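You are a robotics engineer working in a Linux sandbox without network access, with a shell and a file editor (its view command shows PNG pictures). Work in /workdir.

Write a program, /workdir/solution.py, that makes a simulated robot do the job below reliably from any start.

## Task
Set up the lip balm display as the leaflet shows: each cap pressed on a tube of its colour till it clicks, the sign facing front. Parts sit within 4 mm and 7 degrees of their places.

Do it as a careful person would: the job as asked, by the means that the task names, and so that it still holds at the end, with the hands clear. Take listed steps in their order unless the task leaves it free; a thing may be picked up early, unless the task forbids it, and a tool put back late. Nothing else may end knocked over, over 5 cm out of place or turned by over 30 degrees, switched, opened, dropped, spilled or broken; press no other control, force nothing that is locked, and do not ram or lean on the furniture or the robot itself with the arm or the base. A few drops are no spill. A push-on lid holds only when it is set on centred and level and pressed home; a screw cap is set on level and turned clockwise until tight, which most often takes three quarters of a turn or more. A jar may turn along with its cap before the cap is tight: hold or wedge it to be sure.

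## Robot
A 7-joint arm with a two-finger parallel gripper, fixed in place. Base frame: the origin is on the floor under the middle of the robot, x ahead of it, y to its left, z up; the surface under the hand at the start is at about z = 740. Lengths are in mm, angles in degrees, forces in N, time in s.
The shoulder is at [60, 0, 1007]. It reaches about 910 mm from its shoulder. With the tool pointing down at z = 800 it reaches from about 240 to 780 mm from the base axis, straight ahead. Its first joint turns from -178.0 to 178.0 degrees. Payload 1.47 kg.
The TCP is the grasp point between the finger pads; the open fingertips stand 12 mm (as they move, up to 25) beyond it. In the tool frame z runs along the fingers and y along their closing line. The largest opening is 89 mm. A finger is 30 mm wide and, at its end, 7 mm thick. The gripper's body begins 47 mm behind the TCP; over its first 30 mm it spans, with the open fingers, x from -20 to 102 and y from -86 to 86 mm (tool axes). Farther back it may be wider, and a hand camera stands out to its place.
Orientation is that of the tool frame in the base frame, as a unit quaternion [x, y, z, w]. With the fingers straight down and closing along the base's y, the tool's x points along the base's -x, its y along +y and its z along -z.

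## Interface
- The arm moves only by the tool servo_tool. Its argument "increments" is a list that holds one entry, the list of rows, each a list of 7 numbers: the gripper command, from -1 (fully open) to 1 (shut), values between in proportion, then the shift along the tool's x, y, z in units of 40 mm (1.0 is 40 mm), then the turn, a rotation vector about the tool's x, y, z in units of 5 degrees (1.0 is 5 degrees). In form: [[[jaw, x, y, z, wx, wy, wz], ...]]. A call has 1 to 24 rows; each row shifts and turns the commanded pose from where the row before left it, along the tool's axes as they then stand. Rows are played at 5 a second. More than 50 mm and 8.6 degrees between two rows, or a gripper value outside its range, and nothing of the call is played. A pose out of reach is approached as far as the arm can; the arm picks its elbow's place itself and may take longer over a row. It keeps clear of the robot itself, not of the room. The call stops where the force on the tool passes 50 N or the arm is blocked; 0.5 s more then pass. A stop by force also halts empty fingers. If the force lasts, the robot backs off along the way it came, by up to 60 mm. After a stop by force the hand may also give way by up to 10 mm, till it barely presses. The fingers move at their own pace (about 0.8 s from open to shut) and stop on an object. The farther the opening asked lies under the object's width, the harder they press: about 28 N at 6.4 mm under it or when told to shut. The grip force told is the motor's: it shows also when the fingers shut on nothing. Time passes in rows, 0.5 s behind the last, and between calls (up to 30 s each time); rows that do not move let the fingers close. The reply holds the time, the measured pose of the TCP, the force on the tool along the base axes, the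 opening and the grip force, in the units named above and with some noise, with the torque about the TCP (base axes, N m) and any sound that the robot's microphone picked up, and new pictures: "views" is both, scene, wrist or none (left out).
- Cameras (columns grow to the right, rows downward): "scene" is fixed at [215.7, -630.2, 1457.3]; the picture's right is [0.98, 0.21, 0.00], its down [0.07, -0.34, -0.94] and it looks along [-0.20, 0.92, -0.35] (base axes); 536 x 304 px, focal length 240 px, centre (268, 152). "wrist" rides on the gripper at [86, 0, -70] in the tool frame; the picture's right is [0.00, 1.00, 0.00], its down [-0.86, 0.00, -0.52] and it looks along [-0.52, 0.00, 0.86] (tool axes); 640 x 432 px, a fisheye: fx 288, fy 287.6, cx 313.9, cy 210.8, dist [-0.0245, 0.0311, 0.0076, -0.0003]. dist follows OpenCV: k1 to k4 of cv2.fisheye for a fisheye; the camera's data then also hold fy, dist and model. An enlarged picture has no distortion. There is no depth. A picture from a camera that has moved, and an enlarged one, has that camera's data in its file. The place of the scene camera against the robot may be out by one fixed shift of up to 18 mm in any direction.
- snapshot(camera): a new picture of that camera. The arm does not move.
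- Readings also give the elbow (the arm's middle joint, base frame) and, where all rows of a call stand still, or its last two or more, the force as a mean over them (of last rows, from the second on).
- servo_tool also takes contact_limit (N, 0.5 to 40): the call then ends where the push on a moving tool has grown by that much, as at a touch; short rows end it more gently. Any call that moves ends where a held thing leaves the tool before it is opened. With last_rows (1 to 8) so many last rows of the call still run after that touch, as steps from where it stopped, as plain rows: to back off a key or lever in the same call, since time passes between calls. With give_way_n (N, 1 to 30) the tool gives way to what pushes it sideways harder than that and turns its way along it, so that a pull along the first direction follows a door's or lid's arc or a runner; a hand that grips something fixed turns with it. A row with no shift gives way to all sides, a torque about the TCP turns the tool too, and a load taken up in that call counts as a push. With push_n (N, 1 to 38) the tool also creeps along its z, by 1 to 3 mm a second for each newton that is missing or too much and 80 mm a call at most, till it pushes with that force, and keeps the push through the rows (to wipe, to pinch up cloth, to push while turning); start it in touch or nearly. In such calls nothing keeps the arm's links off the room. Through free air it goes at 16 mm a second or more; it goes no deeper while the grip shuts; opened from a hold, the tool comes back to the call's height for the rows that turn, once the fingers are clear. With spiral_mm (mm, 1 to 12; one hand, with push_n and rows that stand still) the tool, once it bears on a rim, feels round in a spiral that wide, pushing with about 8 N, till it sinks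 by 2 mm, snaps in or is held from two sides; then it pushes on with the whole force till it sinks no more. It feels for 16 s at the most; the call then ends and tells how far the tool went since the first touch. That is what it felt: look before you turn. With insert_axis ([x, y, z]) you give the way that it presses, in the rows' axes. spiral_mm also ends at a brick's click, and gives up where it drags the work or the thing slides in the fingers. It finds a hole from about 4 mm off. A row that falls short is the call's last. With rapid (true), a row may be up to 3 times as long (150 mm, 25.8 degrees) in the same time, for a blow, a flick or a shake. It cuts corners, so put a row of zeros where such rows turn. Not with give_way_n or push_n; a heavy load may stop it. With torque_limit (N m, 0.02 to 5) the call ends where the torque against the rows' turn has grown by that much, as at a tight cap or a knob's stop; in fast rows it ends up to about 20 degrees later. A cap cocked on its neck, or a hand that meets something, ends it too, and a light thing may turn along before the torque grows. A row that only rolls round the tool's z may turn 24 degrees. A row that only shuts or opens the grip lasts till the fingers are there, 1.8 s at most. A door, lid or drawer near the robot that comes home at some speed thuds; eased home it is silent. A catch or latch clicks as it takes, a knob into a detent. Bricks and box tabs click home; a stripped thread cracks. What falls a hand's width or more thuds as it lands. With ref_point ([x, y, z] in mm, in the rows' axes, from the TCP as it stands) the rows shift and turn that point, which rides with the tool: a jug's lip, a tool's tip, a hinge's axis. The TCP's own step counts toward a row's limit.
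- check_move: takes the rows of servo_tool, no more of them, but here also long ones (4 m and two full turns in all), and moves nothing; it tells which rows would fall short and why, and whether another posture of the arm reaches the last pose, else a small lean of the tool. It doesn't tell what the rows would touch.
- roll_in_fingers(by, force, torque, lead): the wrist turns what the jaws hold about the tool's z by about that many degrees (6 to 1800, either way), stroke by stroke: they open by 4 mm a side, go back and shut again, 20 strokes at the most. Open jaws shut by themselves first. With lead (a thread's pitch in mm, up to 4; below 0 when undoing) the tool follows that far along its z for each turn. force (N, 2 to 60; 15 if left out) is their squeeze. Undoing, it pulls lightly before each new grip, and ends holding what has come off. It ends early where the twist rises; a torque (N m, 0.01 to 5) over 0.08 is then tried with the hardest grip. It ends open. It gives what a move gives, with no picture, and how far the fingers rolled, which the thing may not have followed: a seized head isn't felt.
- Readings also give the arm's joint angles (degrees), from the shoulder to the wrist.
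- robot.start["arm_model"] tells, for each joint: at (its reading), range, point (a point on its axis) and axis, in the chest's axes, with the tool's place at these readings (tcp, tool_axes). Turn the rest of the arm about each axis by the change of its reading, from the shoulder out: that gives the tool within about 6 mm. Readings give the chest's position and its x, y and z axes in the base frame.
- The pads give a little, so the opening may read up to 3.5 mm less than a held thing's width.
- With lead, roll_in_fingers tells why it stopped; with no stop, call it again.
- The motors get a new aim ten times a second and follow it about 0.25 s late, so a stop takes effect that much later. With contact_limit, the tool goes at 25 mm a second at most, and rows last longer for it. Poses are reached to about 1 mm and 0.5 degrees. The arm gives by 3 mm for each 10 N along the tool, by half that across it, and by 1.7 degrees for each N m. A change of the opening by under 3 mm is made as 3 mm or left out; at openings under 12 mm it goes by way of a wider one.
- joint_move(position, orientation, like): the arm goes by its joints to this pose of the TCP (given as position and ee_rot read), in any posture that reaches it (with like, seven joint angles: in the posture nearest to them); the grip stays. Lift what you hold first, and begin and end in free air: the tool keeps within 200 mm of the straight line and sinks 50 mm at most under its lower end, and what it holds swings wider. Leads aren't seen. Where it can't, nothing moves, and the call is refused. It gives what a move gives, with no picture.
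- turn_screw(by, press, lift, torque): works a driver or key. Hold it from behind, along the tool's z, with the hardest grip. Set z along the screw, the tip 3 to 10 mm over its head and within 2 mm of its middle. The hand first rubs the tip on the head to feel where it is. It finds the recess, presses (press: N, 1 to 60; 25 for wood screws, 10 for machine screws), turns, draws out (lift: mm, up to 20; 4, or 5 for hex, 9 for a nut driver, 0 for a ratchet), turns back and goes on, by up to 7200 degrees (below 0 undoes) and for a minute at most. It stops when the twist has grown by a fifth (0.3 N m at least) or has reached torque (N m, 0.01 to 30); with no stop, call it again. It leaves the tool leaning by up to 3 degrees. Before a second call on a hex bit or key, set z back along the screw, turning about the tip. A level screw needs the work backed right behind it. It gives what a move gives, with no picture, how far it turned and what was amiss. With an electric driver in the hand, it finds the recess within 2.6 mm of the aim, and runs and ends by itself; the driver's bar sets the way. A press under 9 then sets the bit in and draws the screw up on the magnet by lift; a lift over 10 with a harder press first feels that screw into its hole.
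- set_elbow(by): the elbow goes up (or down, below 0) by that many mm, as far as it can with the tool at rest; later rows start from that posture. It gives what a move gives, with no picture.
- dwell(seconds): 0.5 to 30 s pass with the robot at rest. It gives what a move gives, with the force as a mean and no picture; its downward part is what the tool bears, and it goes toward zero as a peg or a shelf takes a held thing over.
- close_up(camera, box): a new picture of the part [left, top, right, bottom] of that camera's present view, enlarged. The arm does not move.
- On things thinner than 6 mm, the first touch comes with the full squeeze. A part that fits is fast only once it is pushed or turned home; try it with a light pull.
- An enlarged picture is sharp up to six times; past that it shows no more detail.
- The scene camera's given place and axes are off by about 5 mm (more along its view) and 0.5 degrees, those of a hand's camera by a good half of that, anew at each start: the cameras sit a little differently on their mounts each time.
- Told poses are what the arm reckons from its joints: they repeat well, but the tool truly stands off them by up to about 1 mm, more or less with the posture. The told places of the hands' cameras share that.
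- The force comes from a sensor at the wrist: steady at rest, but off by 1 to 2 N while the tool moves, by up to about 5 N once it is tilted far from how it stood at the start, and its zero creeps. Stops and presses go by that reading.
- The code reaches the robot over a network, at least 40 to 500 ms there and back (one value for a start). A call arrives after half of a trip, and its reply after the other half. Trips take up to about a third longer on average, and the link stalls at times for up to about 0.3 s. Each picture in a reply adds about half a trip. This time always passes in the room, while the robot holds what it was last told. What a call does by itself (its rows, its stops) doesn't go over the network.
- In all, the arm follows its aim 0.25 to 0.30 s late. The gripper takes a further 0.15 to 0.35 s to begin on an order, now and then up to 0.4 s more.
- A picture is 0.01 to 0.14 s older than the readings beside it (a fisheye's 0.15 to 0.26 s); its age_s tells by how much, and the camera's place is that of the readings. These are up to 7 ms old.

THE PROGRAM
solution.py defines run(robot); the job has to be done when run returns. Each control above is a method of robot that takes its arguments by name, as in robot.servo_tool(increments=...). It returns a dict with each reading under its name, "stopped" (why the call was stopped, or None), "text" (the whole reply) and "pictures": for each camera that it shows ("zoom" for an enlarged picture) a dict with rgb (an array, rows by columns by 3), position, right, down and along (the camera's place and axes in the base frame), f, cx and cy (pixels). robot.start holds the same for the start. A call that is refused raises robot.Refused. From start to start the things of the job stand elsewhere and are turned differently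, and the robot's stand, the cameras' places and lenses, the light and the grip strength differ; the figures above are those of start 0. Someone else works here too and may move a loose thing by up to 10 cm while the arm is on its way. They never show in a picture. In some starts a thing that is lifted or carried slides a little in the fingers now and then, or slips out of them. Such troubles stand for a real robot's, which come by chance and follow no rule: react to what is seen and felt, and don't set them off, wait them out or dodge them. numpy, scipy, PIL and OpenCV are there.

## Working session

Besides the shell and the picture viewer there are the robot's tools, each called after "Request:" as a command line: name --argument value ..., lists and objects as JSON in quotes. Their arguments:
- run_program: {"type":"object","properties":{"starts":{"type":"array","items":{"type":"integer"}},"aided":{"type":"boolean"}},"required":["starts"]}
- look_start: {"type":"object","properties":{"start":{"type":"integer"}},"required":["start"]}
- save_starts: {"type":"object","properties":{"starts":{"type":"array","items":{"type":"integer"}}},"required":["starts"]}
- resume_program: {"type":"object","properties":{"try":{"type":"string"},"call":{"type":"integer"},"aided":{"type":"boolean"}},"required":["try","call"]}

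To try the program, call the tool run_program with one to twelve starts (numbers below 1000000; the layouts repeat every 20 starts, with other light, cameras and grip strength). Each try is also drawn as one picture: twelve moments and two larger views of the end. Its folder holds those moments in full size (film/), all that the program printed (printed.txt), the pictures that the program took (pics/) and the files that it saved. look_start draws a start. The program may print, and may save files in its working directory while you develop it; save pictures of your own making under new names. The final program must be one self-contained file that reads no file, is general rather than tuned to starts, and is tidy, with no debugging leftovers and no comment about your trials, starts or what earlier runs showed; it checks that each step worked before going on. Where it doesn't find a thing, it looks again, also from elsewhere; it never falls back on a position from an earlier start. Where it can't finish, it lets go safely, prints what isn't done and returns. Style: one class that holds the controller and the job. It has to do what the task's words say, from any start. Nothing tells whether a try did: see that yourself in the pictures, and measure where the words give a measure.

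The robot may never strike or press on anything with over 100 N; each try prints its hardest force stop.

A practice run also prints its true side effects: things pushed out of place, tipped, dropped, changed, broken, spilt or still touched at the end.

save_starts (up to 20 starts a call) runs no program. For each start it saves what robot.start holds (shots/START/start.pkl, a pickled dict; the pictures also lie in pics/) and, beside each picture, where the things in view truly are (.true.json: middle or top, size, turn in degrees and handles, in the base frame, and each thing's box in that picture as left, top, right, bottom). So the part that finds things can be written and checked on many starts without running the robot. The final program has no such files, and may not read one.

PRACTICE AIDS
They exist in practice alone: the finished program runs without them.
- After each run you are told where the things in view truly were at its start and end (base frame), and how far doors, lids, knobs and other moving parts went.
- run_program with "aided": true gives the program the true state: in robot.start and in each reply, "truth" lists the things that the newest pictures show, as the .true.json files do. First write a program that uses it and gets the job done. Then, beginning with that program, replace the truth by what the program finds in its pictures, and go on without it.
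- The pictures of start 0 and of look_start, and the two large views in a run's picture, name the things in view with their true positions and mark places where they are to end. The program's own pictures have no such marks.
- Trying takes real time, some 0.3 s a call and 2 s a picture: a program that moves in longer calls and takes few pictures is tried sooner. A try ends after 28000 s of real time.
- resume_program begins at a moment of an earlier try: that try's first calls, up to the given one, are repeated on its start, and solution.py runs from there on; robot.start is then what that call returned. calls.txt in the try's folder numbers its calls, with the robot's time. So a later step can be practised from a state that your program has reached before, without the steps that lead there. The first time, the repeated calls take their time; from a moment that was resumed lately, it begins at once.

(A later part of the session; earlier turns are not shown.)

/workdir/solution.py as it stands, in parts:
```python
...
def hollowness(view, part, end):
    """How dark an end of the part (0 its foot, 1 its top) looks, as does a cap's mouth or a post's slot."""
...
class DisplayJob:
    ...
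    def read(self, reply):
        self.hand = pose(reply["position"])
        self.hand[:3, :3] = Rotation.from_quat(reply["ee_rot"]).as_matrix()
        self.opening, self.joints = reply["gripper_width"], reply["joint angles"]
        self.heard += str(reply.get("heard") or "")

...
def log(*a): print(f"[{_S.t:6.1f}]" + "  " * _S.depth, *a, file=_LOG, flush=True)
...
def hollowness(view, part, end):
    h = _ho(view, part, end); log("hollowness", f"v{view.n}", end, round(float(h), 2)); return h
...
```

```bash
cd /workdir && cat > dev/dr.py <<'EOF'
# drop outcomes
import re,sys,glob
for d in sorted(sum([glob.glob(f'runs/{p}*') for p in sys.argv[1:]],[])):
    print('==',d); L=open(d+'/log.txt').read().splitlines(); n=0; prev=''; seen=set(); loc=''
    for l in L:
        t=re.sub(r'\s+',' ',l)
        if 'DROPPED' in l or 'left the tool |' in l: n=0; seen=set(); print(t[:110]); continue
        if re.search(r'loc v.*q (0\.[7-9]|1\.)',l): loc=t
        if re.search(r'set_down|!!|move from|hollowness.* 0\.|> look_at_ends|grip ',l) and 'on purpose' not in l:
            k=re.sub(r'[-\d.]+','',t)
            if k==prev or ('move from' in l or '!!' in l) and k in seen: continue
            prev=k; seen.add(k); n+=1
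            if n<14:
                if 'grip' in l and loc and 'stand' not in loc: print('     ',loc[:130]); loc=''
                print('   ',t[:260 if 'move from' in l else 130])
EOF
python dev/dr.py 022 | cut -c1-270; grep -h "loc v.* \(block\|board\|rack\)" runs/022*/log.txt | awk '{print $4,$5,$6,$7,$8,$9,$10,$11,$12,$13,$14,$15,$16,$17,$18,$19,$20,$21,$22,$23,$24,$25,$26}' | shuf -n 14 --random-source=solution.py
```

```text
== runs/022_start44
[ 107.6] DROPPED tube [422.2 239.5 809.1] yaw -62.9 lean 0.1
      [ 177.4] loc v60 rack wood [699. 198.1 740. ] yaw 124.7 lean 0.0 q 0.82 
    [ 197.6] grip [291. 312. 768.] roll 62 pitch 62*1 open 25.0 cost 0.0 strain 3.3
    [ 216.5] set_down 58 strain 1.4 [399.9 114.5 740. ] yaw -161.4 lean 0.0 roll 0 pitch 28*-1
      [ 208.7] loc v73 tube mint [344.9 304.3 747.7] yaw 171.3 lean 90.0 q 0.91 err [ 0. -1. -0.3] tilt 90 yaw -99.0
    [ 237.7] grip [400. 114. 800.] roll -0 pitch 0*0 open 25.0 cost 0.0 strain 0.0
[ 288.4] DROPPED tube [417.9 300. 807.3] yaw -15.8 lean 0.2
      [ 380.5] loc v125 tube rose [401.8 326. 747.7] yaw 59.8 lean 90.0 q 0.71 err [ 3. 2. -0.3] tilt 90 yaw 149.0
    [ 394.8] grip none
    [ 397.4] !! the tube is not where it was
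[ 563.6] DROPPED tube [456. 326.9 806.6] yaw -79.5 lean 0.1
      [ 634.3] loc v218 rack wood [699.1 197.6 740. ] yaw 124.6 lean 0.0 q 0.89 
    [ 675.9] grip none
    [ 675.9] grip [358. 359. 763.] roll 87 pitch 0*0 open 70.5 cost 4.0 strain 3.3
      [ 679.2] loc v243 tube honey [370.4 388. 755.6] yaw 53.2 lean 90.0 q 0.78 err [ 3.7 -3.1 7.6] tilt 90 yaw 143.0
    [ 679.2] grip none
    [ 679.2] grip [359. 358. 763.] roll 87 pitch 0*0 open 70.5 cost 4.0 strain 2.1
    [ 691.2] set_down 36 strain 0.0 [254.8 298.9 747.6] yaw -38.1 lean 90.0 roll 0 pitch 0*-1
      [ 682.5] loc v244 tube honey [379.3 385.4 765.7] yaw -122.9 lean 90.0 q 0.72 err [14.4 -6.9 17.7] tilt 90 yaw 143.0
    [ 721.2] grip [295. 267. 768.] roll 87 pitch 0*0 open 25.0 cost 1 strain 0.4
    [ 736.5] set_down 72 strain 4.6 [459.4 114.6 740. ] yaw 56.0 lean 0.0 roll -42 pitch 90*1
      [ 728.5] loc v248 tube honey [255.9 298.9 747.7] yaw 142.0 lean 90.0 q 0.89 err [ 0.6 0.7 -0.3] tilt 90 yaw -128.0
    [ 761.2] grip [459. 115. 800.] roll 5 pitch 0*0 open 25.0 cost 0.0 strain 0.0
[ 818.4] DROPPED cap [429.8 229.1 854.6] yaw 22.3 lean 0.3
    [ 832.4] move from [ 335.6 182.1 1079.2] yaw 33.6 lean 150.1 to [430.2 230. 909.7] yaw -37.6 lean 180.0 at [408.4 217.4 947.1] yaw -21.3 lean 173.1 over -277 [87.8, 73.8, -108.6, 108.9, -111.0, -94.7, 175.3] [121.0, 274.9, 1105.0] time_s: 832.4 position: [408.
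    [ 832.4] !! a move fell short (out of reach)
    [ 838.4] move from [408.3 217.3 948.2] yaw -21.1 lean 173.2 to [ 335. 182.4 1080. ] yaw 33.5 lean 150.0 at [ 351. 190.6 1050.5] yaw 21.3 lean 155.2 over -346 [109.7, 62.9, -131.6, 127.3, -117.3, -86.4, 127.0] [13.9, 244.2, 1171.0] time_s: 838.4 position: [351.
    [ 849.4] move from [ 335. 182.3 1080.1] yaw 33.5 lean 149.9 to [430.5 230.1 909.7] yaw -37.6 lean 180.0 at [408.7 217.8 946.8] yaw -21.4 lean 173.1 over -277 [87.5, 74.0, -108.6, 108.7, -110.9, -94.9, 175.5] [122.1, 275.0, 1103.9] time_s: 849.4 position: [408.
    [ 855.4] move from [408.5 217.9 947.1] yaw -21.3 lean 173.1 to [ 335.1 182.3 1080. ] yaw 33.5 lean 150.0 at [ 355.5 191.7 1043.5] yaw 18.5 lean 156.2 over -344 [110.9, 61.4, -129.6, 126.3, -118.9, -83.6, 131.9] [12.1, 239.9, 1177.0] time_s: 855.4 position: [35
    [ 868.7] move from [408.9 217.7 948.1] yaw -21.3 lean 173.0 to [409.2 217.6 987.9] yaw -21.2 lean 173.0 at [408.3 216.4 957.3] yaw -21.3 lean 173.1 over -273 [87.5, 73.0, -109.4, 107.9, -112.0, -95.4, 175.5] [122.0, 272.9, 1109.0] time_s: 868.7 position: [408.
    [ 873.1] move from [408.3 216.4 957.1] yaw -21.3 lean 173.0 to [408.3 216.4 997.2] yaw -21.3 lean 173.1 at [407.9 214.7 966.2] yaw -20.7 lean 173.3 over -270 [87.5, 70.8, -109.3, 107.2, -113.5, -95.0, 175.3] [121.0, 268.9, 1120.0] time_s: 873.1 position: [407.
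    [ 877.6] move from [407.9 214.7 966. ] yaw -20.7 lean 173.3 to [ 407.9 214.7 1006.1] yaw -20.7 lean 173.3 at [407.4 213.3 976. ] yaw -20.3 lean 173.0 over -268 [87.6, 70.0, -110.3, 106.8, -114.1, -95.4, 174.8] [121.2, 267.0, 1124.2] time_s: 877.6 position: [40
    [ 882.1] move from [407.5 213.2 975.8] yaw -20.3 lean 173.0 to [ 407.5 213.2 1015.9] yaw -20.3 lean 173.0 at [407.4 211. 985. ] yaw -20.3 lean 173.0 over -264 [87.7, 67.8, -110.1, 105.7, -116.0, -94.8, 175.5] [119.9, 262.1, 1133.9] time_s: 882.1 position: [407
    [ 886.5] move from [407.3 211.1 984.9] yaw -20.3 lean 173.0 to [ 407.3 211. 1024.9] yaw -20.3 lean 173.0 at [406.5 209.7 993.9] yaw -19.8 lean 172.5 over -262 [87.9, 67.1, -111.1, 105.4, -116.6, -95.2, 175.0] [118.9, 260.8, 1138.0] time_s: 886.5 position: [406
    [ 890.9] move from [406.5 209.7 993.8] yaw -19.8 lean 172.5 to [ 406.6 209.7 1033.8] yaw -19.8 lean 172.5 at [ 406.2 208.1 1002.8] yaw -19.3 lean 172.5 over -258 [88.1, 65.0, -110.9, 104.3, -118.2, -94.8, 175.3] [117.8, 255.9, 1148.0] time_s: 890.9 position: [
== runs/022_start45
[ 100.9] DROPPED tube [438.1 269. 806.7] yaw -74.6 lean 0.2
      [ 156.2] loc v47 rack wood [712.7 237.6 740. ] yaw 135.8 lean 0.0 q 0.84 
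    [ 178.8] grip [352. 337. 771.] roll 72 pitch 48*1 open 25.0 cost 0.0 strain 2.7
    [ 197.0] set_down 64 strain 2.2 [234.5 375.9 740. ] yaw -74.9 lean 0.0 roll -38 pitch 42*-1
      [ 188.7] loc v59 tube mint [400.4 318.2 747.6] yaw -22.1 lean 90.0 q 0.97 err [ 0.5 -0. -0.4] tilt 90 yaw -112.0
    [ 221.8] grip [235. 376. 800.] roll 5 pitch 0*0 open 25.0 cost 0.0 strain 0.0
[ 276.3] DROPPED tube [407.7 356. 803.9] yaw -6.4 lean 0.1
      [ 319.4] loc v81 tube rose [377. 394.8 747.6] yaw -82.0 lean 90.0 q 0.91 err [ 1.3 -0.1 -0.3] tilt 90 yaw -172.0
    [ 334.2] grip none
    [ 334.2] grip [380. 373. 768.] roll 131 pitch 0*0 open 25.0 cost 1 strain 1.9
      [ 339.6] loc v85 tube rose [377. 395. 747.6] yaw -82.1 lean 90.0 q 0.97 err [ 1.3 0.1 -0.4] tilt 90 yaw -172.0
    [ 339.6] grip none
    [ 339.6] grip [380. 373. 767.] roll 131 pitch 0*0 open 25.0 cost 1 strain 1.8
    [ 351.8] set_down 44 strain 0.3 [558.4 234.6 747.7] yaw 132.2 lean 90.0 roll 71 pitch 0*1
      [ 343.4] loc v86 tube rose [376.6 395. 747.7] yaw 98.1 lean 90.0 q 0.97 err [ 0.9 0.1 -0.3] tilt 90 yaw -172.0
    [ 385.8] grip [588. 202. 770.] roll 69 pitch 10*-1 open 25.0 cost 0.0 strain 0.8
    [ 402.3] set_down 72 strain 4.1 [369.4 346.4 740. ] yaw 8.2 lean 0.0 roll 42 pitch 80*1
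      [ 394.0] loc v90 tube rose [559.9 235.5 747.7] yaw 132.5 lean 90.0 q 0.98 err [ 1.1 -0.6 -0.3] tilt 90 yaw -137.0
    [ 425.4] grip [369. 346. 800.] roll -5 pitch 0*0 open 25.0 cost 0.0 strain 0.0
[ 480.0] DROPPED tube [456.2 367. 807.1] yaw -52.2 lean 0.3
[ 647.1] DROPPED cap [475.7 177.4 815.5] yaw 28.1 lean 0.2
    [ 758.2] hollowness v204 1 0.76
      [ 758.2] loc v204 cap mint [454.5 115.3 740. ] yaw -6.6 lean 0.0 q 0.85 err [-0.5 -0.7 -0. ] tilt 180 yaw 84.0
    [ 769.6] grip [466. 119. 770.] roll 1 pitch 10*-1 open 25.0 cost 0.0 strain 0.5
    [ 773.9] hollowness v207 1 0.75
      [ 773.9] loc v207 cap mint [454.6 115.7 740. ] yaw -8.1 lean 0.0 q 0.92 err [-0.4 -0.3 -0. ] tilt 180 yaw 84.0
    [ 773.9] grip [467. 119. 770.] roll 1 pitch 10*-1 open 25.0 cost 0.0 strain 0.5
    [ 777.1] hollowness v208 1 0.66
    [ 785.6] set_down 72 strain 3.3 [256.5 343.2 752.6] yaw -37.8 lean 106.0 roll 42 pitch 64*1
      [ 777.1] loc v208 cap mint [454.2 115.8 740. ] yaw -8.1 lean 0.0 q 1.00 err [-0.8 -0.2 0. ] tilt 180 yaw 84.0
    [ 820.2] move from [ 397.8 311.5 1010. ] yaw 114.7 lean 169.9 to [ 471.4 205.8 1010. ] yaw -45.4 lean 170.0 at [ 456.4 226.6 1009.2] yaw -13.0 lean 170.0 over -220 [79.3, 64.8, -106.3, 89.9, -115.2, -94.8, 175.4] [157.0, 244.9, 1145.1] time_s: 820.2 position: 
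    [ 820.2] !! a move fell short (out of reach)
    [ 826.4] move from [ 456.4 226.8 1009.1] yaw -12.9 lean 170.1 to [ 331.6 187.4 1080. ] yaw 34.6 lean 150.0 at [ 361. 197. 1062.9] yaw 23.7 lean 154.8 over -332 [115.9, 52.8, -129.5, 122.2, -123.5, -78.8, 132.5] [3.0, 209.2, 1211.1] time_s: 826.4 position: [361
    [ 838.5] move from [ 331. 187.8 1079.7] yaw 34.4 lean 149.7 to [453.1 246.5 909.7] yaw -26.1 lean 180.0 at [434.1 235.9 934.3] yaw -16.5 lean 175.7 over -249 [82.0, 72.4, -102.7, 99.6, -109.3, -94.7, 175.3] [149.1, 266.0, 1107.1] time_s: 838.5 position: [434.1
    [ 845.0] move from [433.9 236. 934.6] yaw -16.3 lean 175.6 to [ 331.6 187.4 1080. ] yaw 34.6 lean 150.0 at [ 359.1 200.5 1040.4] yaw 20.5 lean 156.9 over -338 [114.9, 55.0, -126.7, 123.9, -122.6, -78.3, 135.3] [5.0, 219.1, 1201.0] time_s: 845.0 position: [359.
    [ 856.9] move from [ 331.4 188. 1079.9] yaw 34.7 lean 150.0 to [453.3 246.9 909.7] yaw -26.1 lean 180.0 at [434.6 235.6 935.3] yaw -16.7 lean 175.3 over -250 [82.2, 72.5, -103.1, 100.0, -109.1, -94.6, 175.4] [147.9, 266.1, 1105.7] time_s: 856.9 position: [434.
    [ 859.1] move from [434.3 235.9 935.6] yaw -16.6 lean 175.2 to [434.6 235.6 975.3] yaw -16.7 lean 175.3 at [434.3 234.5 944.9] yaw -16.6 lean 175.2 over -248 [82.0, 71.7, -103.8, 99.3, -109.9, -95.3, 175.4] [147.9, 263.8, 1111.0] time_s: 859.1 position: [434.3
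== runs/022_start47
[ 153.4] DROPPED tube [ 392. -242.3 812.5] yaw -22.1 lean 0.3
      [ 265.4] loc v116 rack wood [ 493.2 -443.2 740. ] yaw 92.5 lean 0.0 q 0.89 
    [ 265.4] grip [ 351. -191. 852.] roll -3 pitch 0*0 open 25.0 cost 0.0 strain 0.0
[ 316.1] DROPPED tube [ 410.8 -189.9 807.6] yaw 55.4 lean 0.3
    [ 429.2] set_down 72 strain 4.6 [497.4 33.7 740. ] yaw -35.6 lean 0.0 roll 42 pitch 90*1
      [ 421.9] loc v178 tube rose [ 394. -133. 747.7] yaw -164.3 lean 90.0 q 0.92 err [ 0.1 -0.5 -0.3] tilt 90 yaw -74.0
    [ 451.0] grip [497. 34. 800.] roll -5 pitch 0*0 open 25.0 cost 0.0 strain 0.0
[ 502.9] DROPPED tube [ 400. -136.9 790.1] yaw 40.3 lean 0.3
[ 682.3] DROPPED cap [ 355.3 -272.1 830.2] yaw 36.9 lean 0.3
    [ 846.2] > look_at_ends cap call 506
    [ 851.8] hollowness v324 0 0.53
      [ 859.5] loc v325 cap mint [ 295.7 -230.4 748.1] yaw -135.8 lean 90.0 q 0.98 err [-0.7 -0.7 0.1] tilt 90 yaw -46.0
    [ 859.5] grip none
    [ 859.5] grip [ 278. -247. 768.] roll 88 pitch 0*0 open 25.0 cost 1 strain 0.5
      [ 861.9] loc v326 cap mint [ 282.8 -242.3 748. ] yaw 43.7 lean 90.0 q 0.93 err [-0.7 -0.1 0. ] tilt 90 yaw -46.0
    [ 861.9] grip none
    [ 861.9] grip [ 278. -246. 767.] roll 88 pitch 0*0 open 25.0 cost 1 strain 0.5
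    [ 872.8] set_down 48 strain 0.3 [ 207.1 -272.8 748. ] yaw 50.0 lean 90.0 roll 67 pitch 0*1
    [ 904.1] > look_at_ends cap call 534
    [ 906.6] hollowness v330 0 0.66
      [ 913.5] loc v331 cap mint [ 206.3 -271.7 748. ] yaw 51.1 lean 90.0 q 0.98 err [-0. -0.8 0. ] tilt 90 yaw -39.0
    [ 913.5] grip [ 220. -255. 770.] roll -109 pitch 10*-1 open 25.0 cost 0.0 strain 3.8
    [ 927.5] set_down 72 strain 3.3 [526.3 -69. 742.2] yaw -48.6 lean 16.0 roll 41 pitch 64*1
      [ 920.0] loc v333 cap mint [ 206.8 -272.7 748. ] yaw 50.9 lean 90.0 q 1.00 err [ 0.4 -1.7 0. ] tilt 90 yaw -39.0
    [ 949.0] grip [528. -71. 770.] roll -5 pitch 0*0 open 25.0 cost 0.0 strain 0.0
[1008.1] DROPPED cap [ 386. -282.5 845.6] yaw 22.7 lean 0.3
      [1094.7] loc v375 tube rose [271.3 -34.6 745. ] yaw 0.2 lean 0.0 q 0.72 err [1.3 0.4 0.2] tilt 0 yaw -136.0
    [1110.9] grip [ 342. -320. 775.] roll 105 pitch 12*1 open 25.0 cost 5.0 strain 10.7
[1161.2] DROPPED cap [ 323.1 -355.9 786. ] yaw 7.5 lean 0.3
      [1233.0] loc v413 cap honey [ 274.6 -391.7 756.1] yaw 20.6 lean 90.0 q 0.77 err [-0.8 0.1 0.1] tilt 90 yaw 112.0
    [1324.4] move from [ 108.3 -328.1 1078.6] yaw -81.8 lean 152.2 to [ 429.5 -157. 1010.4] yaw 48.0 lean 170.0 at [ 370.4 -186.8 1023. ] yaw 24.2 lean 166.4 over -286 [84.1, -69.8, -58.4, 113.7, 121.6, -94.6, -175.5] [77.0, -269.0, 1134.1] time_s: 1324.4 position
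    [1324.4] !! a move fell short (out of reach)
      [1499.7] loc v498 rack wood [ 492.4 -442.9 740. ] yaw 92.3 lean 0.0 q 0.89 
    [1519.0] move from [ 106.8 -327.6 1080.5] yaw -81.8 lean 152.1 to [ 429.4 -158.1 1010.4] yaw 47.9 lean 170.0 at [ 370. -188.7 1024.1] yaw 23.8 lean 166.4 over -285 [84.0, -69.9, -58.2, 113.5, 121.3, -94.9, -175.3] [77.0, -268.7, 1134.1] time_s: 1519.0 position
      [1678.5] loc v561 rack wood [ 494.2 -444.9 740. ] yaw 92.6 lean 0.0 q 0.88 
    [1699.4] move from [ 106. -326.6 1080.2] yaw -82.0 lean 151.8 to [ 429.3 -157.2 1010.4] yaw 48.0 lean 170.0 at [ 369.8 -187.6 1023.1] yaw 23.9 lean 166.6 over -285 [84.1, -69.8, -58.4, 113.6, 121.5, -94.9, -175.3] [77.1, -269.0, 1134.0] time_s: 1699.4 position
      [2094.6] loc v686 rack wood [ 493.4 -442.7 740. ] yaw 92.7 lean 0.0 q 0.88 
    [2117.8] move from [ 107.7 -327.9 1081.2] yaw -81.6 lean 152.0 to [ 429.2 -157.2 1010.4] yaw 48.0 lean 170.0 at [ 370.5 -187.5 1023.3] yaw 24.0 lean 166.6 over -285 [84.2, -69.8, -58.4, 113.4, 121.5, -94.9, -175.4] [77.9, -268.9, 1134.1] time_s: 2117.8 positio
    [2123.5] move from [ 369.4 -185.4 1032.3] yaw 23.5 lean 166.5 to [ 369.4 -185.4 1072.4] yaw 23.5 lean 166.6 at [ 369.1 -183.8 1041. ] yaw 23.3 lean 166.2 over -277 [83.8, -66.9, -57.3, 111.7, 123.7, -94.8, -175.4] [76.0, -262.1, 1148.1] time_s: 2123.5 position
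== runs/022_start48
[ 77.7] DROPPED tube [436.6 283.4 812.1] yaw 56.5 lean 0.0
      [ 136.7] loc v42 rack wood [654.4 192.6 740. ] yaw 133.3 lean 0.0 q 0.87 
    [ 157.3] grip none
    [ 157.3] grip [375. 273. 793.] roll 57 pitch 0*0 open 70.5 cost 3.5 strain 5.9
      [ 160.4] loc v54 tube mint [392.5 302.1 777.7] yaw -106.6 lean 90.0 q 0.89 err [-0.4 -0.9 -0.3] tilt 90 yaw 164.0
    [ 160.4] grip none
    [ 160.4] grip [384. 272. 793.] roll 57 pitch 0*0 open 70.5 cost 2.0 strain 6.8
    [ 172.7] set_down 42 strain 0.0 [350.6 122. 747.6] yaw -72.9 lean 90.0 roll 0 pitch 0*1
      [ 164.0] loc v55 tube mint [392.3 302.4 777.7] yaw -106.6 lean 90.0 q 0.92 err [-0.6 -0.5 -0.3] tilt 90 yaw 164.0
    [ 202.6] grip [366. 72. 771.] roll -94 pitch 48*1 open 25.0 cost 0.0 strain 2.9
    [ 223.7] set_down 60 strain 2.1 [419.8 -12.9 740. ] yaw 177.9 lean 0.0 roll 0 pitch 42*-1
      [ 216.1] loc v59 tube mint [350.2 121.7 747.7] yaw -73.5 lean 90.0 q 0.91 err [ 0.1 -0.3 -0.3] tilt 90 yaw -163.0
    [ 248.8] grip [420. -13. 800.] roll 0 pitch 0*0 open 25.0 cost 0.0 strain 0.0
[ 297.1] DROPPED tube [302.2 319.8 782.4] yaw -1.1 lean 0.2
[ 433.7] DROPPED tube [331.3 306. 789. ] yaw 27.2 lean 0.1
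[ 563.4] DROPPED cap [452.8 200.2 835.6] yaw 22.1 lean 0.1
    [ 664.9] hollowness v193 1 0.66
      [ 664.9] loc v193 cap mint [508.9 191.9 740. ] yaw -0.3 lean 0.0 q 1.00 err [-0.1 -1.1 0. ] tilt 180 yaw -121.0
    [ 676.0] grip [518. 183. 770.] roll 67 pitch 10*-1 open 25.0 cost 0.0 strain 6.9
    [ 680.0] hollowness v196 1 0.56
      [ 680.0] loc v196 cap mint [508.7 191.5 740. ] yaw -0.0 lean 0.0 q 0.98 err [-0.3 -1.5 -0. ] tilt 180 yaw -121.0
    [ 680.0] grip [517. 183. 770.] roll 67 pitch 10*-1 open 25.0 cost 0.0 strain 7.0
    [ 683.3] hollowness v197 1 0.62
    [ 691.2] set_down 72 strain 3.3 [142.7 386.5 752.4] yaw 111.6 lean 106.0 roll 42 pitch 64*1
    [ 727.7] > look_at_ends cap call 397
    [ 737.5] hollowness v200 0 0.62
      [ 744.6] loc v201 cap mint [140.2 385.1 748. ] yaw 35.6 lean 90.0 q 0.98 err [ 0.5 -0.6 0. ] tilt 90 yaw -53.0
    [ 744.6] grip [158. 398. 770.] roll 41 pitch 10*-1 open 25.0 cost 0.0 strain 1.0
    [ 758.5] set_down 72 strain 3.3 [462.6 -29.7 742.2] yaw 36.0 lean 16.0 roll -42 pitch 64*1
      [ 750.6] loc v203 cap mint [139.8 384.5 748.1] yaw -144.0 lean 90.0 q 1.00 err [ 0.1 -1.3 0.1] tilt 90 yaw -53.0
    [ 782.0] grip [465. -28. 770.] roll 5 pitch 0*0 open 25.0 cost 0.0 strain 0.0
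[ 848.1] DROPPED cap [448.2 203.6 840.7] yaw 17.1 lean 0.3
      [ 930.1] loc v244 tube rose [430.4 338.8 747.7] yaw 87.1 lean 90.0 q 0.70 err [ -7.2 23.6 -55.4] tilt 0 yaw 50.0
    [ 930.1] grip none
      [ 943.9] loc v246 cap rose [482.9 158.1 740. ] yaw 2.6 lean 0.0 q 0.96 err [-0.1 -0.9 -0. ] tilt 0 yaw 156.0
    [ 943.9] !! the cap can't be gripped where it is
      [ 996.0] loc v267 cap rose [483.8 158.4 740. ] yaw 0.0 lean 0.0 q 0.85 err [ 0.8 -0.6 -0. ] tilt 0 yaw 156.0
    [1029.3] grip none
      [1043.3] loc v284 cap rose [482.8 158. 740. ] yaw 2.8 lean 0.0 q 0.98 err [-0.2 -1. -0. ] tilt 0 yaw 156.0
    [1043.3] !! the cap can't be gripped where it is
      [1121.2] loc v319 tube rose [425.2 340. 747.6] yaw -86.8 lean 90.0 q 0.71 err [ -9.1 24.8 -55.3] tilt 0 yaw 50.0
    [1121.2] grip none
v7 board wood [ 301.9 -384.2 740. ] yaw 3.3 lean 0.0 q 0.69         
v134 board wood [539.5 90.1 740. ] yaw 58.1 lean 0.0 q 0.82          
v42 rack wood [654.4 192.6 740. ] yaw 133.3 lean 0.0 q 0.87          
v68 board wood [524.8 103.6 740. ] yaw 46.8 lean 0.0 q 0.93          
v153 block blue [370. 458.6 740. ] yaw 30.0 lean 0.0 q 0.89          
block blue [286.3 400. 740. ] yaw 70.4 lean 0.0 q 0.83           
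board wood [ 304.1 -383.3 740. ] yaw 2.7 lean 0.0 q 0.78          
v202 block blue [315. -65.4 740. ] yaw 168.6 lean 0.0 q 0.90          
v82 board wood [539.5 89.9 740. ] yaw 58.2 lean 0.0 q 0.83          
rack wood [ 491.8 -440.2 740. ] yaw 92.8 lean 0.0 q 0.78          
v21 rack wood [712.7 238.3 740. ] yaw 135.7 lean 0.0 q 0.84          
v114 rack wood [712.9 238. 740. ] yaw 135.5 lean 0.0 q 0.85          
v7 board wood [539.1 89.8 740. ] yaw 58.2 lean 0.0 q 0.78          
v23 block blue [314.9 -65.2 740. ] yaw 168.9 lean 0.0 q 0.84          
```

```bash
cd /workdir && ls && wc -l src/* && cat src/10_head.py && cat src/40_plan.py
```

```text
build.sh
build_drop.sh
dev
log.txt
pics
runs
shots
solution.py
src
start0
  132 src/10_head.py
  173 src/20_shapes.py
  267 src/30_vision.py
  128 src/40_plan.py
  681 src/50_job.py
 1381 total
"""Sets up the lip balm display in the order of its leaflet.

Parts are found by fitting their outlines to close-ups of the wrist camera, whose mount is first
calibrated on the stand. Each part is measured again in the fingers, in the same picture as the
place that it goes to, and is then set in by touch.

Poses are 4 x 4 matrices, lengths mm, angles degrees. A part's frame lies in the middle of its foot
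with z along its height. Stand and sign face their -y; a post's slot opens to its +x.
"""
from functools import lru_cache
from types import SimpleNamespace

import cv2
import numpy as np
from scipy.optimize import least_squares
from scipy.spatial.transform import Rotation

# The kit
TABLE = 740.0
COLUMNS = {"mint": -45.0, "rose": 0.0, "honey": 45.0}   # the stand's x, as the leaflet shows
ROWS = {"back": (1.8, 52.0), "front": (-45.3, 30.0)}    # the stand's y, and the step's height
STEP_Y = -23.0
TUBE_HOLE, TUBE_DEPTH = 8.7, 20.0
POST_X, POST_Y, POST_HOLE, POST_DEPTH = 68.1, 49.9, 7.35, 30.0
SHOULDER_OF_TUBE = 49.0
SLOT_DEPTH = 47.0
SIZE = {"stand": (176.0, 140.0, 52.0), "tube": (15.3, 15.3, 62.5), "cap": (16.1, 16.1, 18.0),
        "post": (14.0, 14.0, 125.0), "sign": (132.0, 3.0, 70.0),
        "block": (144.0, 90.0, 20.0), "board": (144.0, 90.0, 8.0), "rack": (150.0, 68.0, 18.0)}
HOLDERS = {"tube": "block", "cap": "board", "sign": "rack"}
RESTS = {"tube": ("blue", 5, 16), "cap": ("wood", 8, 0),   # in its holder: (its colour, foot's height, hidden)
         "post": ("wood", 4, 16), "sign": ("wood", 6, 13)}
GROUNDS = [("table", 0, 0), ("wood", 8, 0), ("blue", 20, 0), ("wood", 18, 0), ("brown", 30, 0), ("brown", 52, 0)]
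SINKS = {"tube": TUBE_DEPTH, "cap": SIZE["tube"][2] - SHOULDER_OF_TUBE, "post": POST_DEPTH, "sign": SLOT_DEPTH}
PATCHES = {"tube": (None, 5, 45, 24), "cap": (None, 5, 45, 24),   # (colour, least and most size, radius)
           "post": ("wood", 18, 150, 80), "sign": ("mint", 22, 110, 60)}
KIT_RADIUS = 500.0   # round the stand
TURNS = {"tube": 15, "cap": 15, "post": 90, "sign": 180}   # steps of yaw at which it can be gripped
GRIPS = {"tube": (45, 15), "cap": (11, 19.5), "post": (108, 13), "sign": (59, 13)}   # (its z, the tool's z)
RIGHTING_GRIPS = {   # of a lying part: (the hand's yaw from its z, the hand's pitch, its z at the fingertips)
    "tube": ((0, -10, 40), (0, -25, 34), (180, 62, 32), (180, 48, 34)), "cap": ((0, -10, 17.5), (180, 62, 1)),
    "post": ((0, -10, 100), (0, -25, 95), (0, 10, 100), (180, 62, 90), (180, 45, 90), (180, 25, 95))}
WIDTHS = {"tube": 15.2, "cap": 17.1, "post": 14.1, "sign": 2.8}   # as the jaws read them

# The robot
SHOULDER = np.array([60.0, 0.0, 1007.0])
ARM_LENGTH, ARM_FOLDED = 642.0, 200.0   # shoulder to wrist
WRIST_BEHIND, WRIST_ASIDE = 246.8, 76.0   # from the TCP
WRIST_ROLL = 140.0
FINGERTIP, FINGER_HALF = 25.0, 15.5   # beyond the TCP at small openings; half a finger's width
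FULL_OPENING, OPEN = 89.0, 25.0
GIVE = 0.3   # mm per N
ATTEMPTS = 6
UP = np.array([0.0, 0.0, 1.0])


# ---------------------------------------------------------------- poses

def wrap(angle):
    return (angle + 180.0) % 360.0 - 180.0


def heading(vector):
    return np.degrees(np.arctan2(vector[1], vector[0]))


def along(angle):
    return np.array([np.cos(np.radians(angle)), np.sin(np.radians(angle)), 0.0])


def unit(vector):
    return vector / np.maximum(np.linalg.norm(vector, axis=-1, keepdims=True), 1e-9)


def pose(shift=(0, 0, 0), turn=(0, 0, 0)):
    """A pose from a shift and a rotation vector."""
    matrix = np.eye(4)
    matrix[:3, :3] = Rotation.from_rotvec(np.radians(turn)).as_matrix()
    matrix[:3, 3] = shift
    return matrix


def upright(point, yaw=0.0):
    return pose(point, (0, 0, yaw))


def hand_pose(point, yaw, pitch=0.0):
    """Fingers down, the camera's side toward yaw; pitch raises that side."""
    return upright(point, yaw) @ pose(turn=(180, 0, 0)) @ pose(turn=(0, pitch, 0))


def hand_yaw(hand):
    return heading(hand[:3, 1]) + 90.0


def inverse(matrix):
    return np.linalg.inv(matrix)


def apply(matrix, points):
    return np.asarray(points, float) @ matrix[:3, :3].T + matrix[:3, 3]


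def shifted(matrix, shift):
    return pose(shift) @ matrix


def raised(matrix, height):
    return shifted(matrix, height * UP)


def turn_of(matrix):
    return np.degrees(Rotation.from_matrix(matrix[:3, :3]).as_rotvec())


def lean_of(matrix):
    return np.degrees(np.arccos(np.clip(matrix[2, 2], -1, 1)))


def gap(a, b):
    """The level distance between two poses."""
    return np.linalg.norm(a[:2, 3] - b[:2, 3])


def grid(*axes):
    return np.stack(np.meshgrid(*axes, indexing="ij"), -1).reshape(-1, len(axes))


def span(half, step):
    count = int(np.ceil(half / step))
    return np.arange(-count, count + 1) * step



# ---------------------------------------------------------------- reach, clearance and grips

def azimuth(place):
    return heading(place[:3, 3] - SHOULDER)


def wrist_roll(hand):
    return wrap(azimuth(hand) - hand_yaw(hand))


def overreach(hand):
    """By how much the arm is too short for this pose."""
    x, y, z = (hand[:3, 3] - SHOULDER) @ hand[:3, :3]
    return np.hypot(z - WRIST_BEHIND, np.hypot(x, y) - WRIST_ASIDE) - ARM_LENGTH


def within_reach(hand):
    for _ in range(5):
        hand = shifted(hand, -max(overreach(hand), 0) * along(azimuth(hand)))
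    return hand


@lru_cache
def hand_points(opening=OPEN):
    """Points all through the tapering fingers, the gripper's body and the camera's bracket."""
    fingers = [(x, side * (opening / 2 + share * np.interp(up, (0, 18, 34, 40), (7.5, 14, 17, 28))), fingertip(opening) - up)
               for x, side, share, up in grid(span(FINGER_HALF, FINGER_HALF / 2), (-1, 1), (0, 0.5, 1), range(0, 73, 4))]
    body = [grid(np.linspace(back, 104, 12), np.linspace(-66, 66, 12), depths)
            for back, depths in ((-22, (-47, -62)), (-48, (-77, -100, -130, -160)))]
    return np.vstack([fingers, *body])


def lowest(hand):
    return apply(hand, hand_points())[:, 2].min()


def strain(hand, boxes, opening=OPEN):
    """How awkward a pose of the hand is among these obstacles; infinite if it can't be taken."""
    unfolded = gap(hand @ pose((0, 0, -WRIST_BEHIND)), pose(SHOULDER)) - ARM_FOLDED
    if overreach(hand) > 0 or unfolded < 0 or abs(wrist_roll(hand)) > WRIST_ROLL:
        return np.inf
    points = apply(hand, hand_points(opening))
    if points[:, 2].min() < TABLE + 1:
        return np.inf
    clear = min([distance(points, box).min() for box in boxes if distance(hand[:3, 3], box) < 210], default=99)
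    if clear < 1:
        return np.inf
    return ((wrist_roll(hand) / 130) ** 2 + (max(14 - clear, 0) / 4) ** 2 + (180 - lean_of(hand)) / 20
            + max(overreach(hand) + 12, 0) / 8 + max(60 - unfolded, 0) / 30)


def headroom(points, box, margin):
    """How far the points must rise to pass over the box with that margin."""
    heights = corners_of(box)[:, 2]
    near = distance(points * (1, 1, 0) + heights.mean() * UP, box) < margin
    return heights.max() + margin - points[near, 2].min(initial=np.inf)


def make_grip(part, hand, hold, cost=0.0):
    """hold is the part's pose in the tool frame, cost how awkward the grip is in itself."""
    by_ends = abs(hold[1, 2]) > 0.7
    width = SIZE[part.kind][2] if by_ends else WIDTHS[part.kind]
    return SimpleNamespace(hand=hand, hold=hold, cost=cost, width=width, opening=width + 8 if by_ends else OPEN)


def low_grip(part, shift, yaw, pitch, width=0.0, cost=0.0):
    """The grip with the fingertips just over the ground, at that shift from under the part."""
    tips = ground_under(part) + shift + (2.5 + FINGER_HALF * abs(np.sin(np.radians(pitch)))) * UP
    hand = hand_pose(tips, yaw, pitch) @ pose((0, 0, -fingertip(width)))
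    return make_grip(part, hand, inverse(hand) @ part.pose, cost)


def lying_grips(part):
    """Grips that can stand the part up, and others, by its flanks or its ends, that can only move it."""
    axis, length = heading(part.pose[:3, 2]), SIZE[part.kind][2]
    ways = [low_grip(part, (at - length / 2) * along(axis), axis + turn, pitch) for turn, pitch, at in RIGHTING_GRIPS[part.kind]]
    for yaw in (axis, axis + 180):
        for at in np.linspace(5 - length / 2, length / 2 - 5, 2 + int(length / 30)):
            ways += [low_grip(part, at * along(axis) + ahead * along(yaw), yaw, pitch, cost=1)
                     for pitch, ahead in ((0, 0), (0, -11), (0, 11), (20, 10), (40, 12))]
        if length < FULL_OPENING - 8:
            ways += [low_grip(part, aside * along(yaw + 90), yaw + 90, 0, length, 2 + abs(aside) / 6)
                     for aside in (0, -9, 9, -12, 12)]
    return ways


def grips(part):
    """The ways to take the part."""
    if lying(part):
        return lying_grips(part)
    (height, depth), is_sign = GRIPS[part.kind], part.kind == "sign"
    place = upright(part.pose[:3, 3] if standing(part) else ground_under(part), heading(part.pose[:3, 0]))
    ways = [] if standing(part) else [low_grip(part, 8 * along(yaw), yaw, -10) for yaw in range(0, 360, 15)]
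    for yaw, pitch, aside, lean in grid(np.arange(0, 360, TURNS[part.kind]), (0, 12, 24), span(1, 1), span(3.5 * is_sign, 3.5)):
        back = FINGER_HALF * np.tan(np.radians(pitch)) * (part.kind == "cap")
        grip = hand_pose((0, 0, height), yaw, pitch) @ pose((aside * (20 if is_sign else 8), 0, -depth - back))
        hand = place @ pose(turn=(lean, 0, 0)) @ grip
        hold = inverse(grip) if standing(part) else inverse(hand) @ part.pose
        ways.append(make_grip(part, hand, hold, abs(aside) * (0.05 if is_sign else 5)))
    return ways


def all_turns(kind, place):
    """The poses that count as this place."""
    return [place @ upright((0, 0, 0), a) for a in (range(0, 360, 15) if kind in ("tube", "cap") else [0])]


def righted_places(part, hold, spot):
    """The poses in which the part, held so, can be left to stand at this spot of the table. A cap is
    left tilted, to keep the hand off the table, and tips the rest of the way: from lying onto its
    foot, from its head onto its side."""
    pitch = np.degrees(np.arctan2(hold[0, 2], -hold[2, 2]))
    if part.kind == "cap" and (-30 < pitch < 82 or 160 < pitch < 175):
        pitch = np.clip(pitch, -12, 64)
    if abs(hold[1, 2]) > 0.7 or not -70 < pitch < 105:
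        return []
    places = [hand_pose((0, 0, 0), yaw, pitch) @ hold for yaw in azimuth(pose(spot)) + span(80, 20)]
    rims = np.vstack([ring((0, 0, z), SIZE[part.kind][0] / 2, 12)[0] for z in (0, SIZE[part.kind][2])])
    return [shifted(place, spot - (*middle_of(part, place)[:2], apply(place, rims)[:, 2].min())) for place in places]


def moved_places(part, hold, spot):
    """The poses at this spot of the table in which the part rests as it did; if lying, across the arm's reach."""
    rest = inverse(upright(ground_under(part), heading(part.pose[:3, 2 * lying(part)]))) @ part.pose
    turns = (-110, -90, -70, 70, 90, 110) if lying(part) else range(0, 360, 45)
    return [upright(spot, azimuth(pose(spot)) + turn) @ rest for turn in turns]
```

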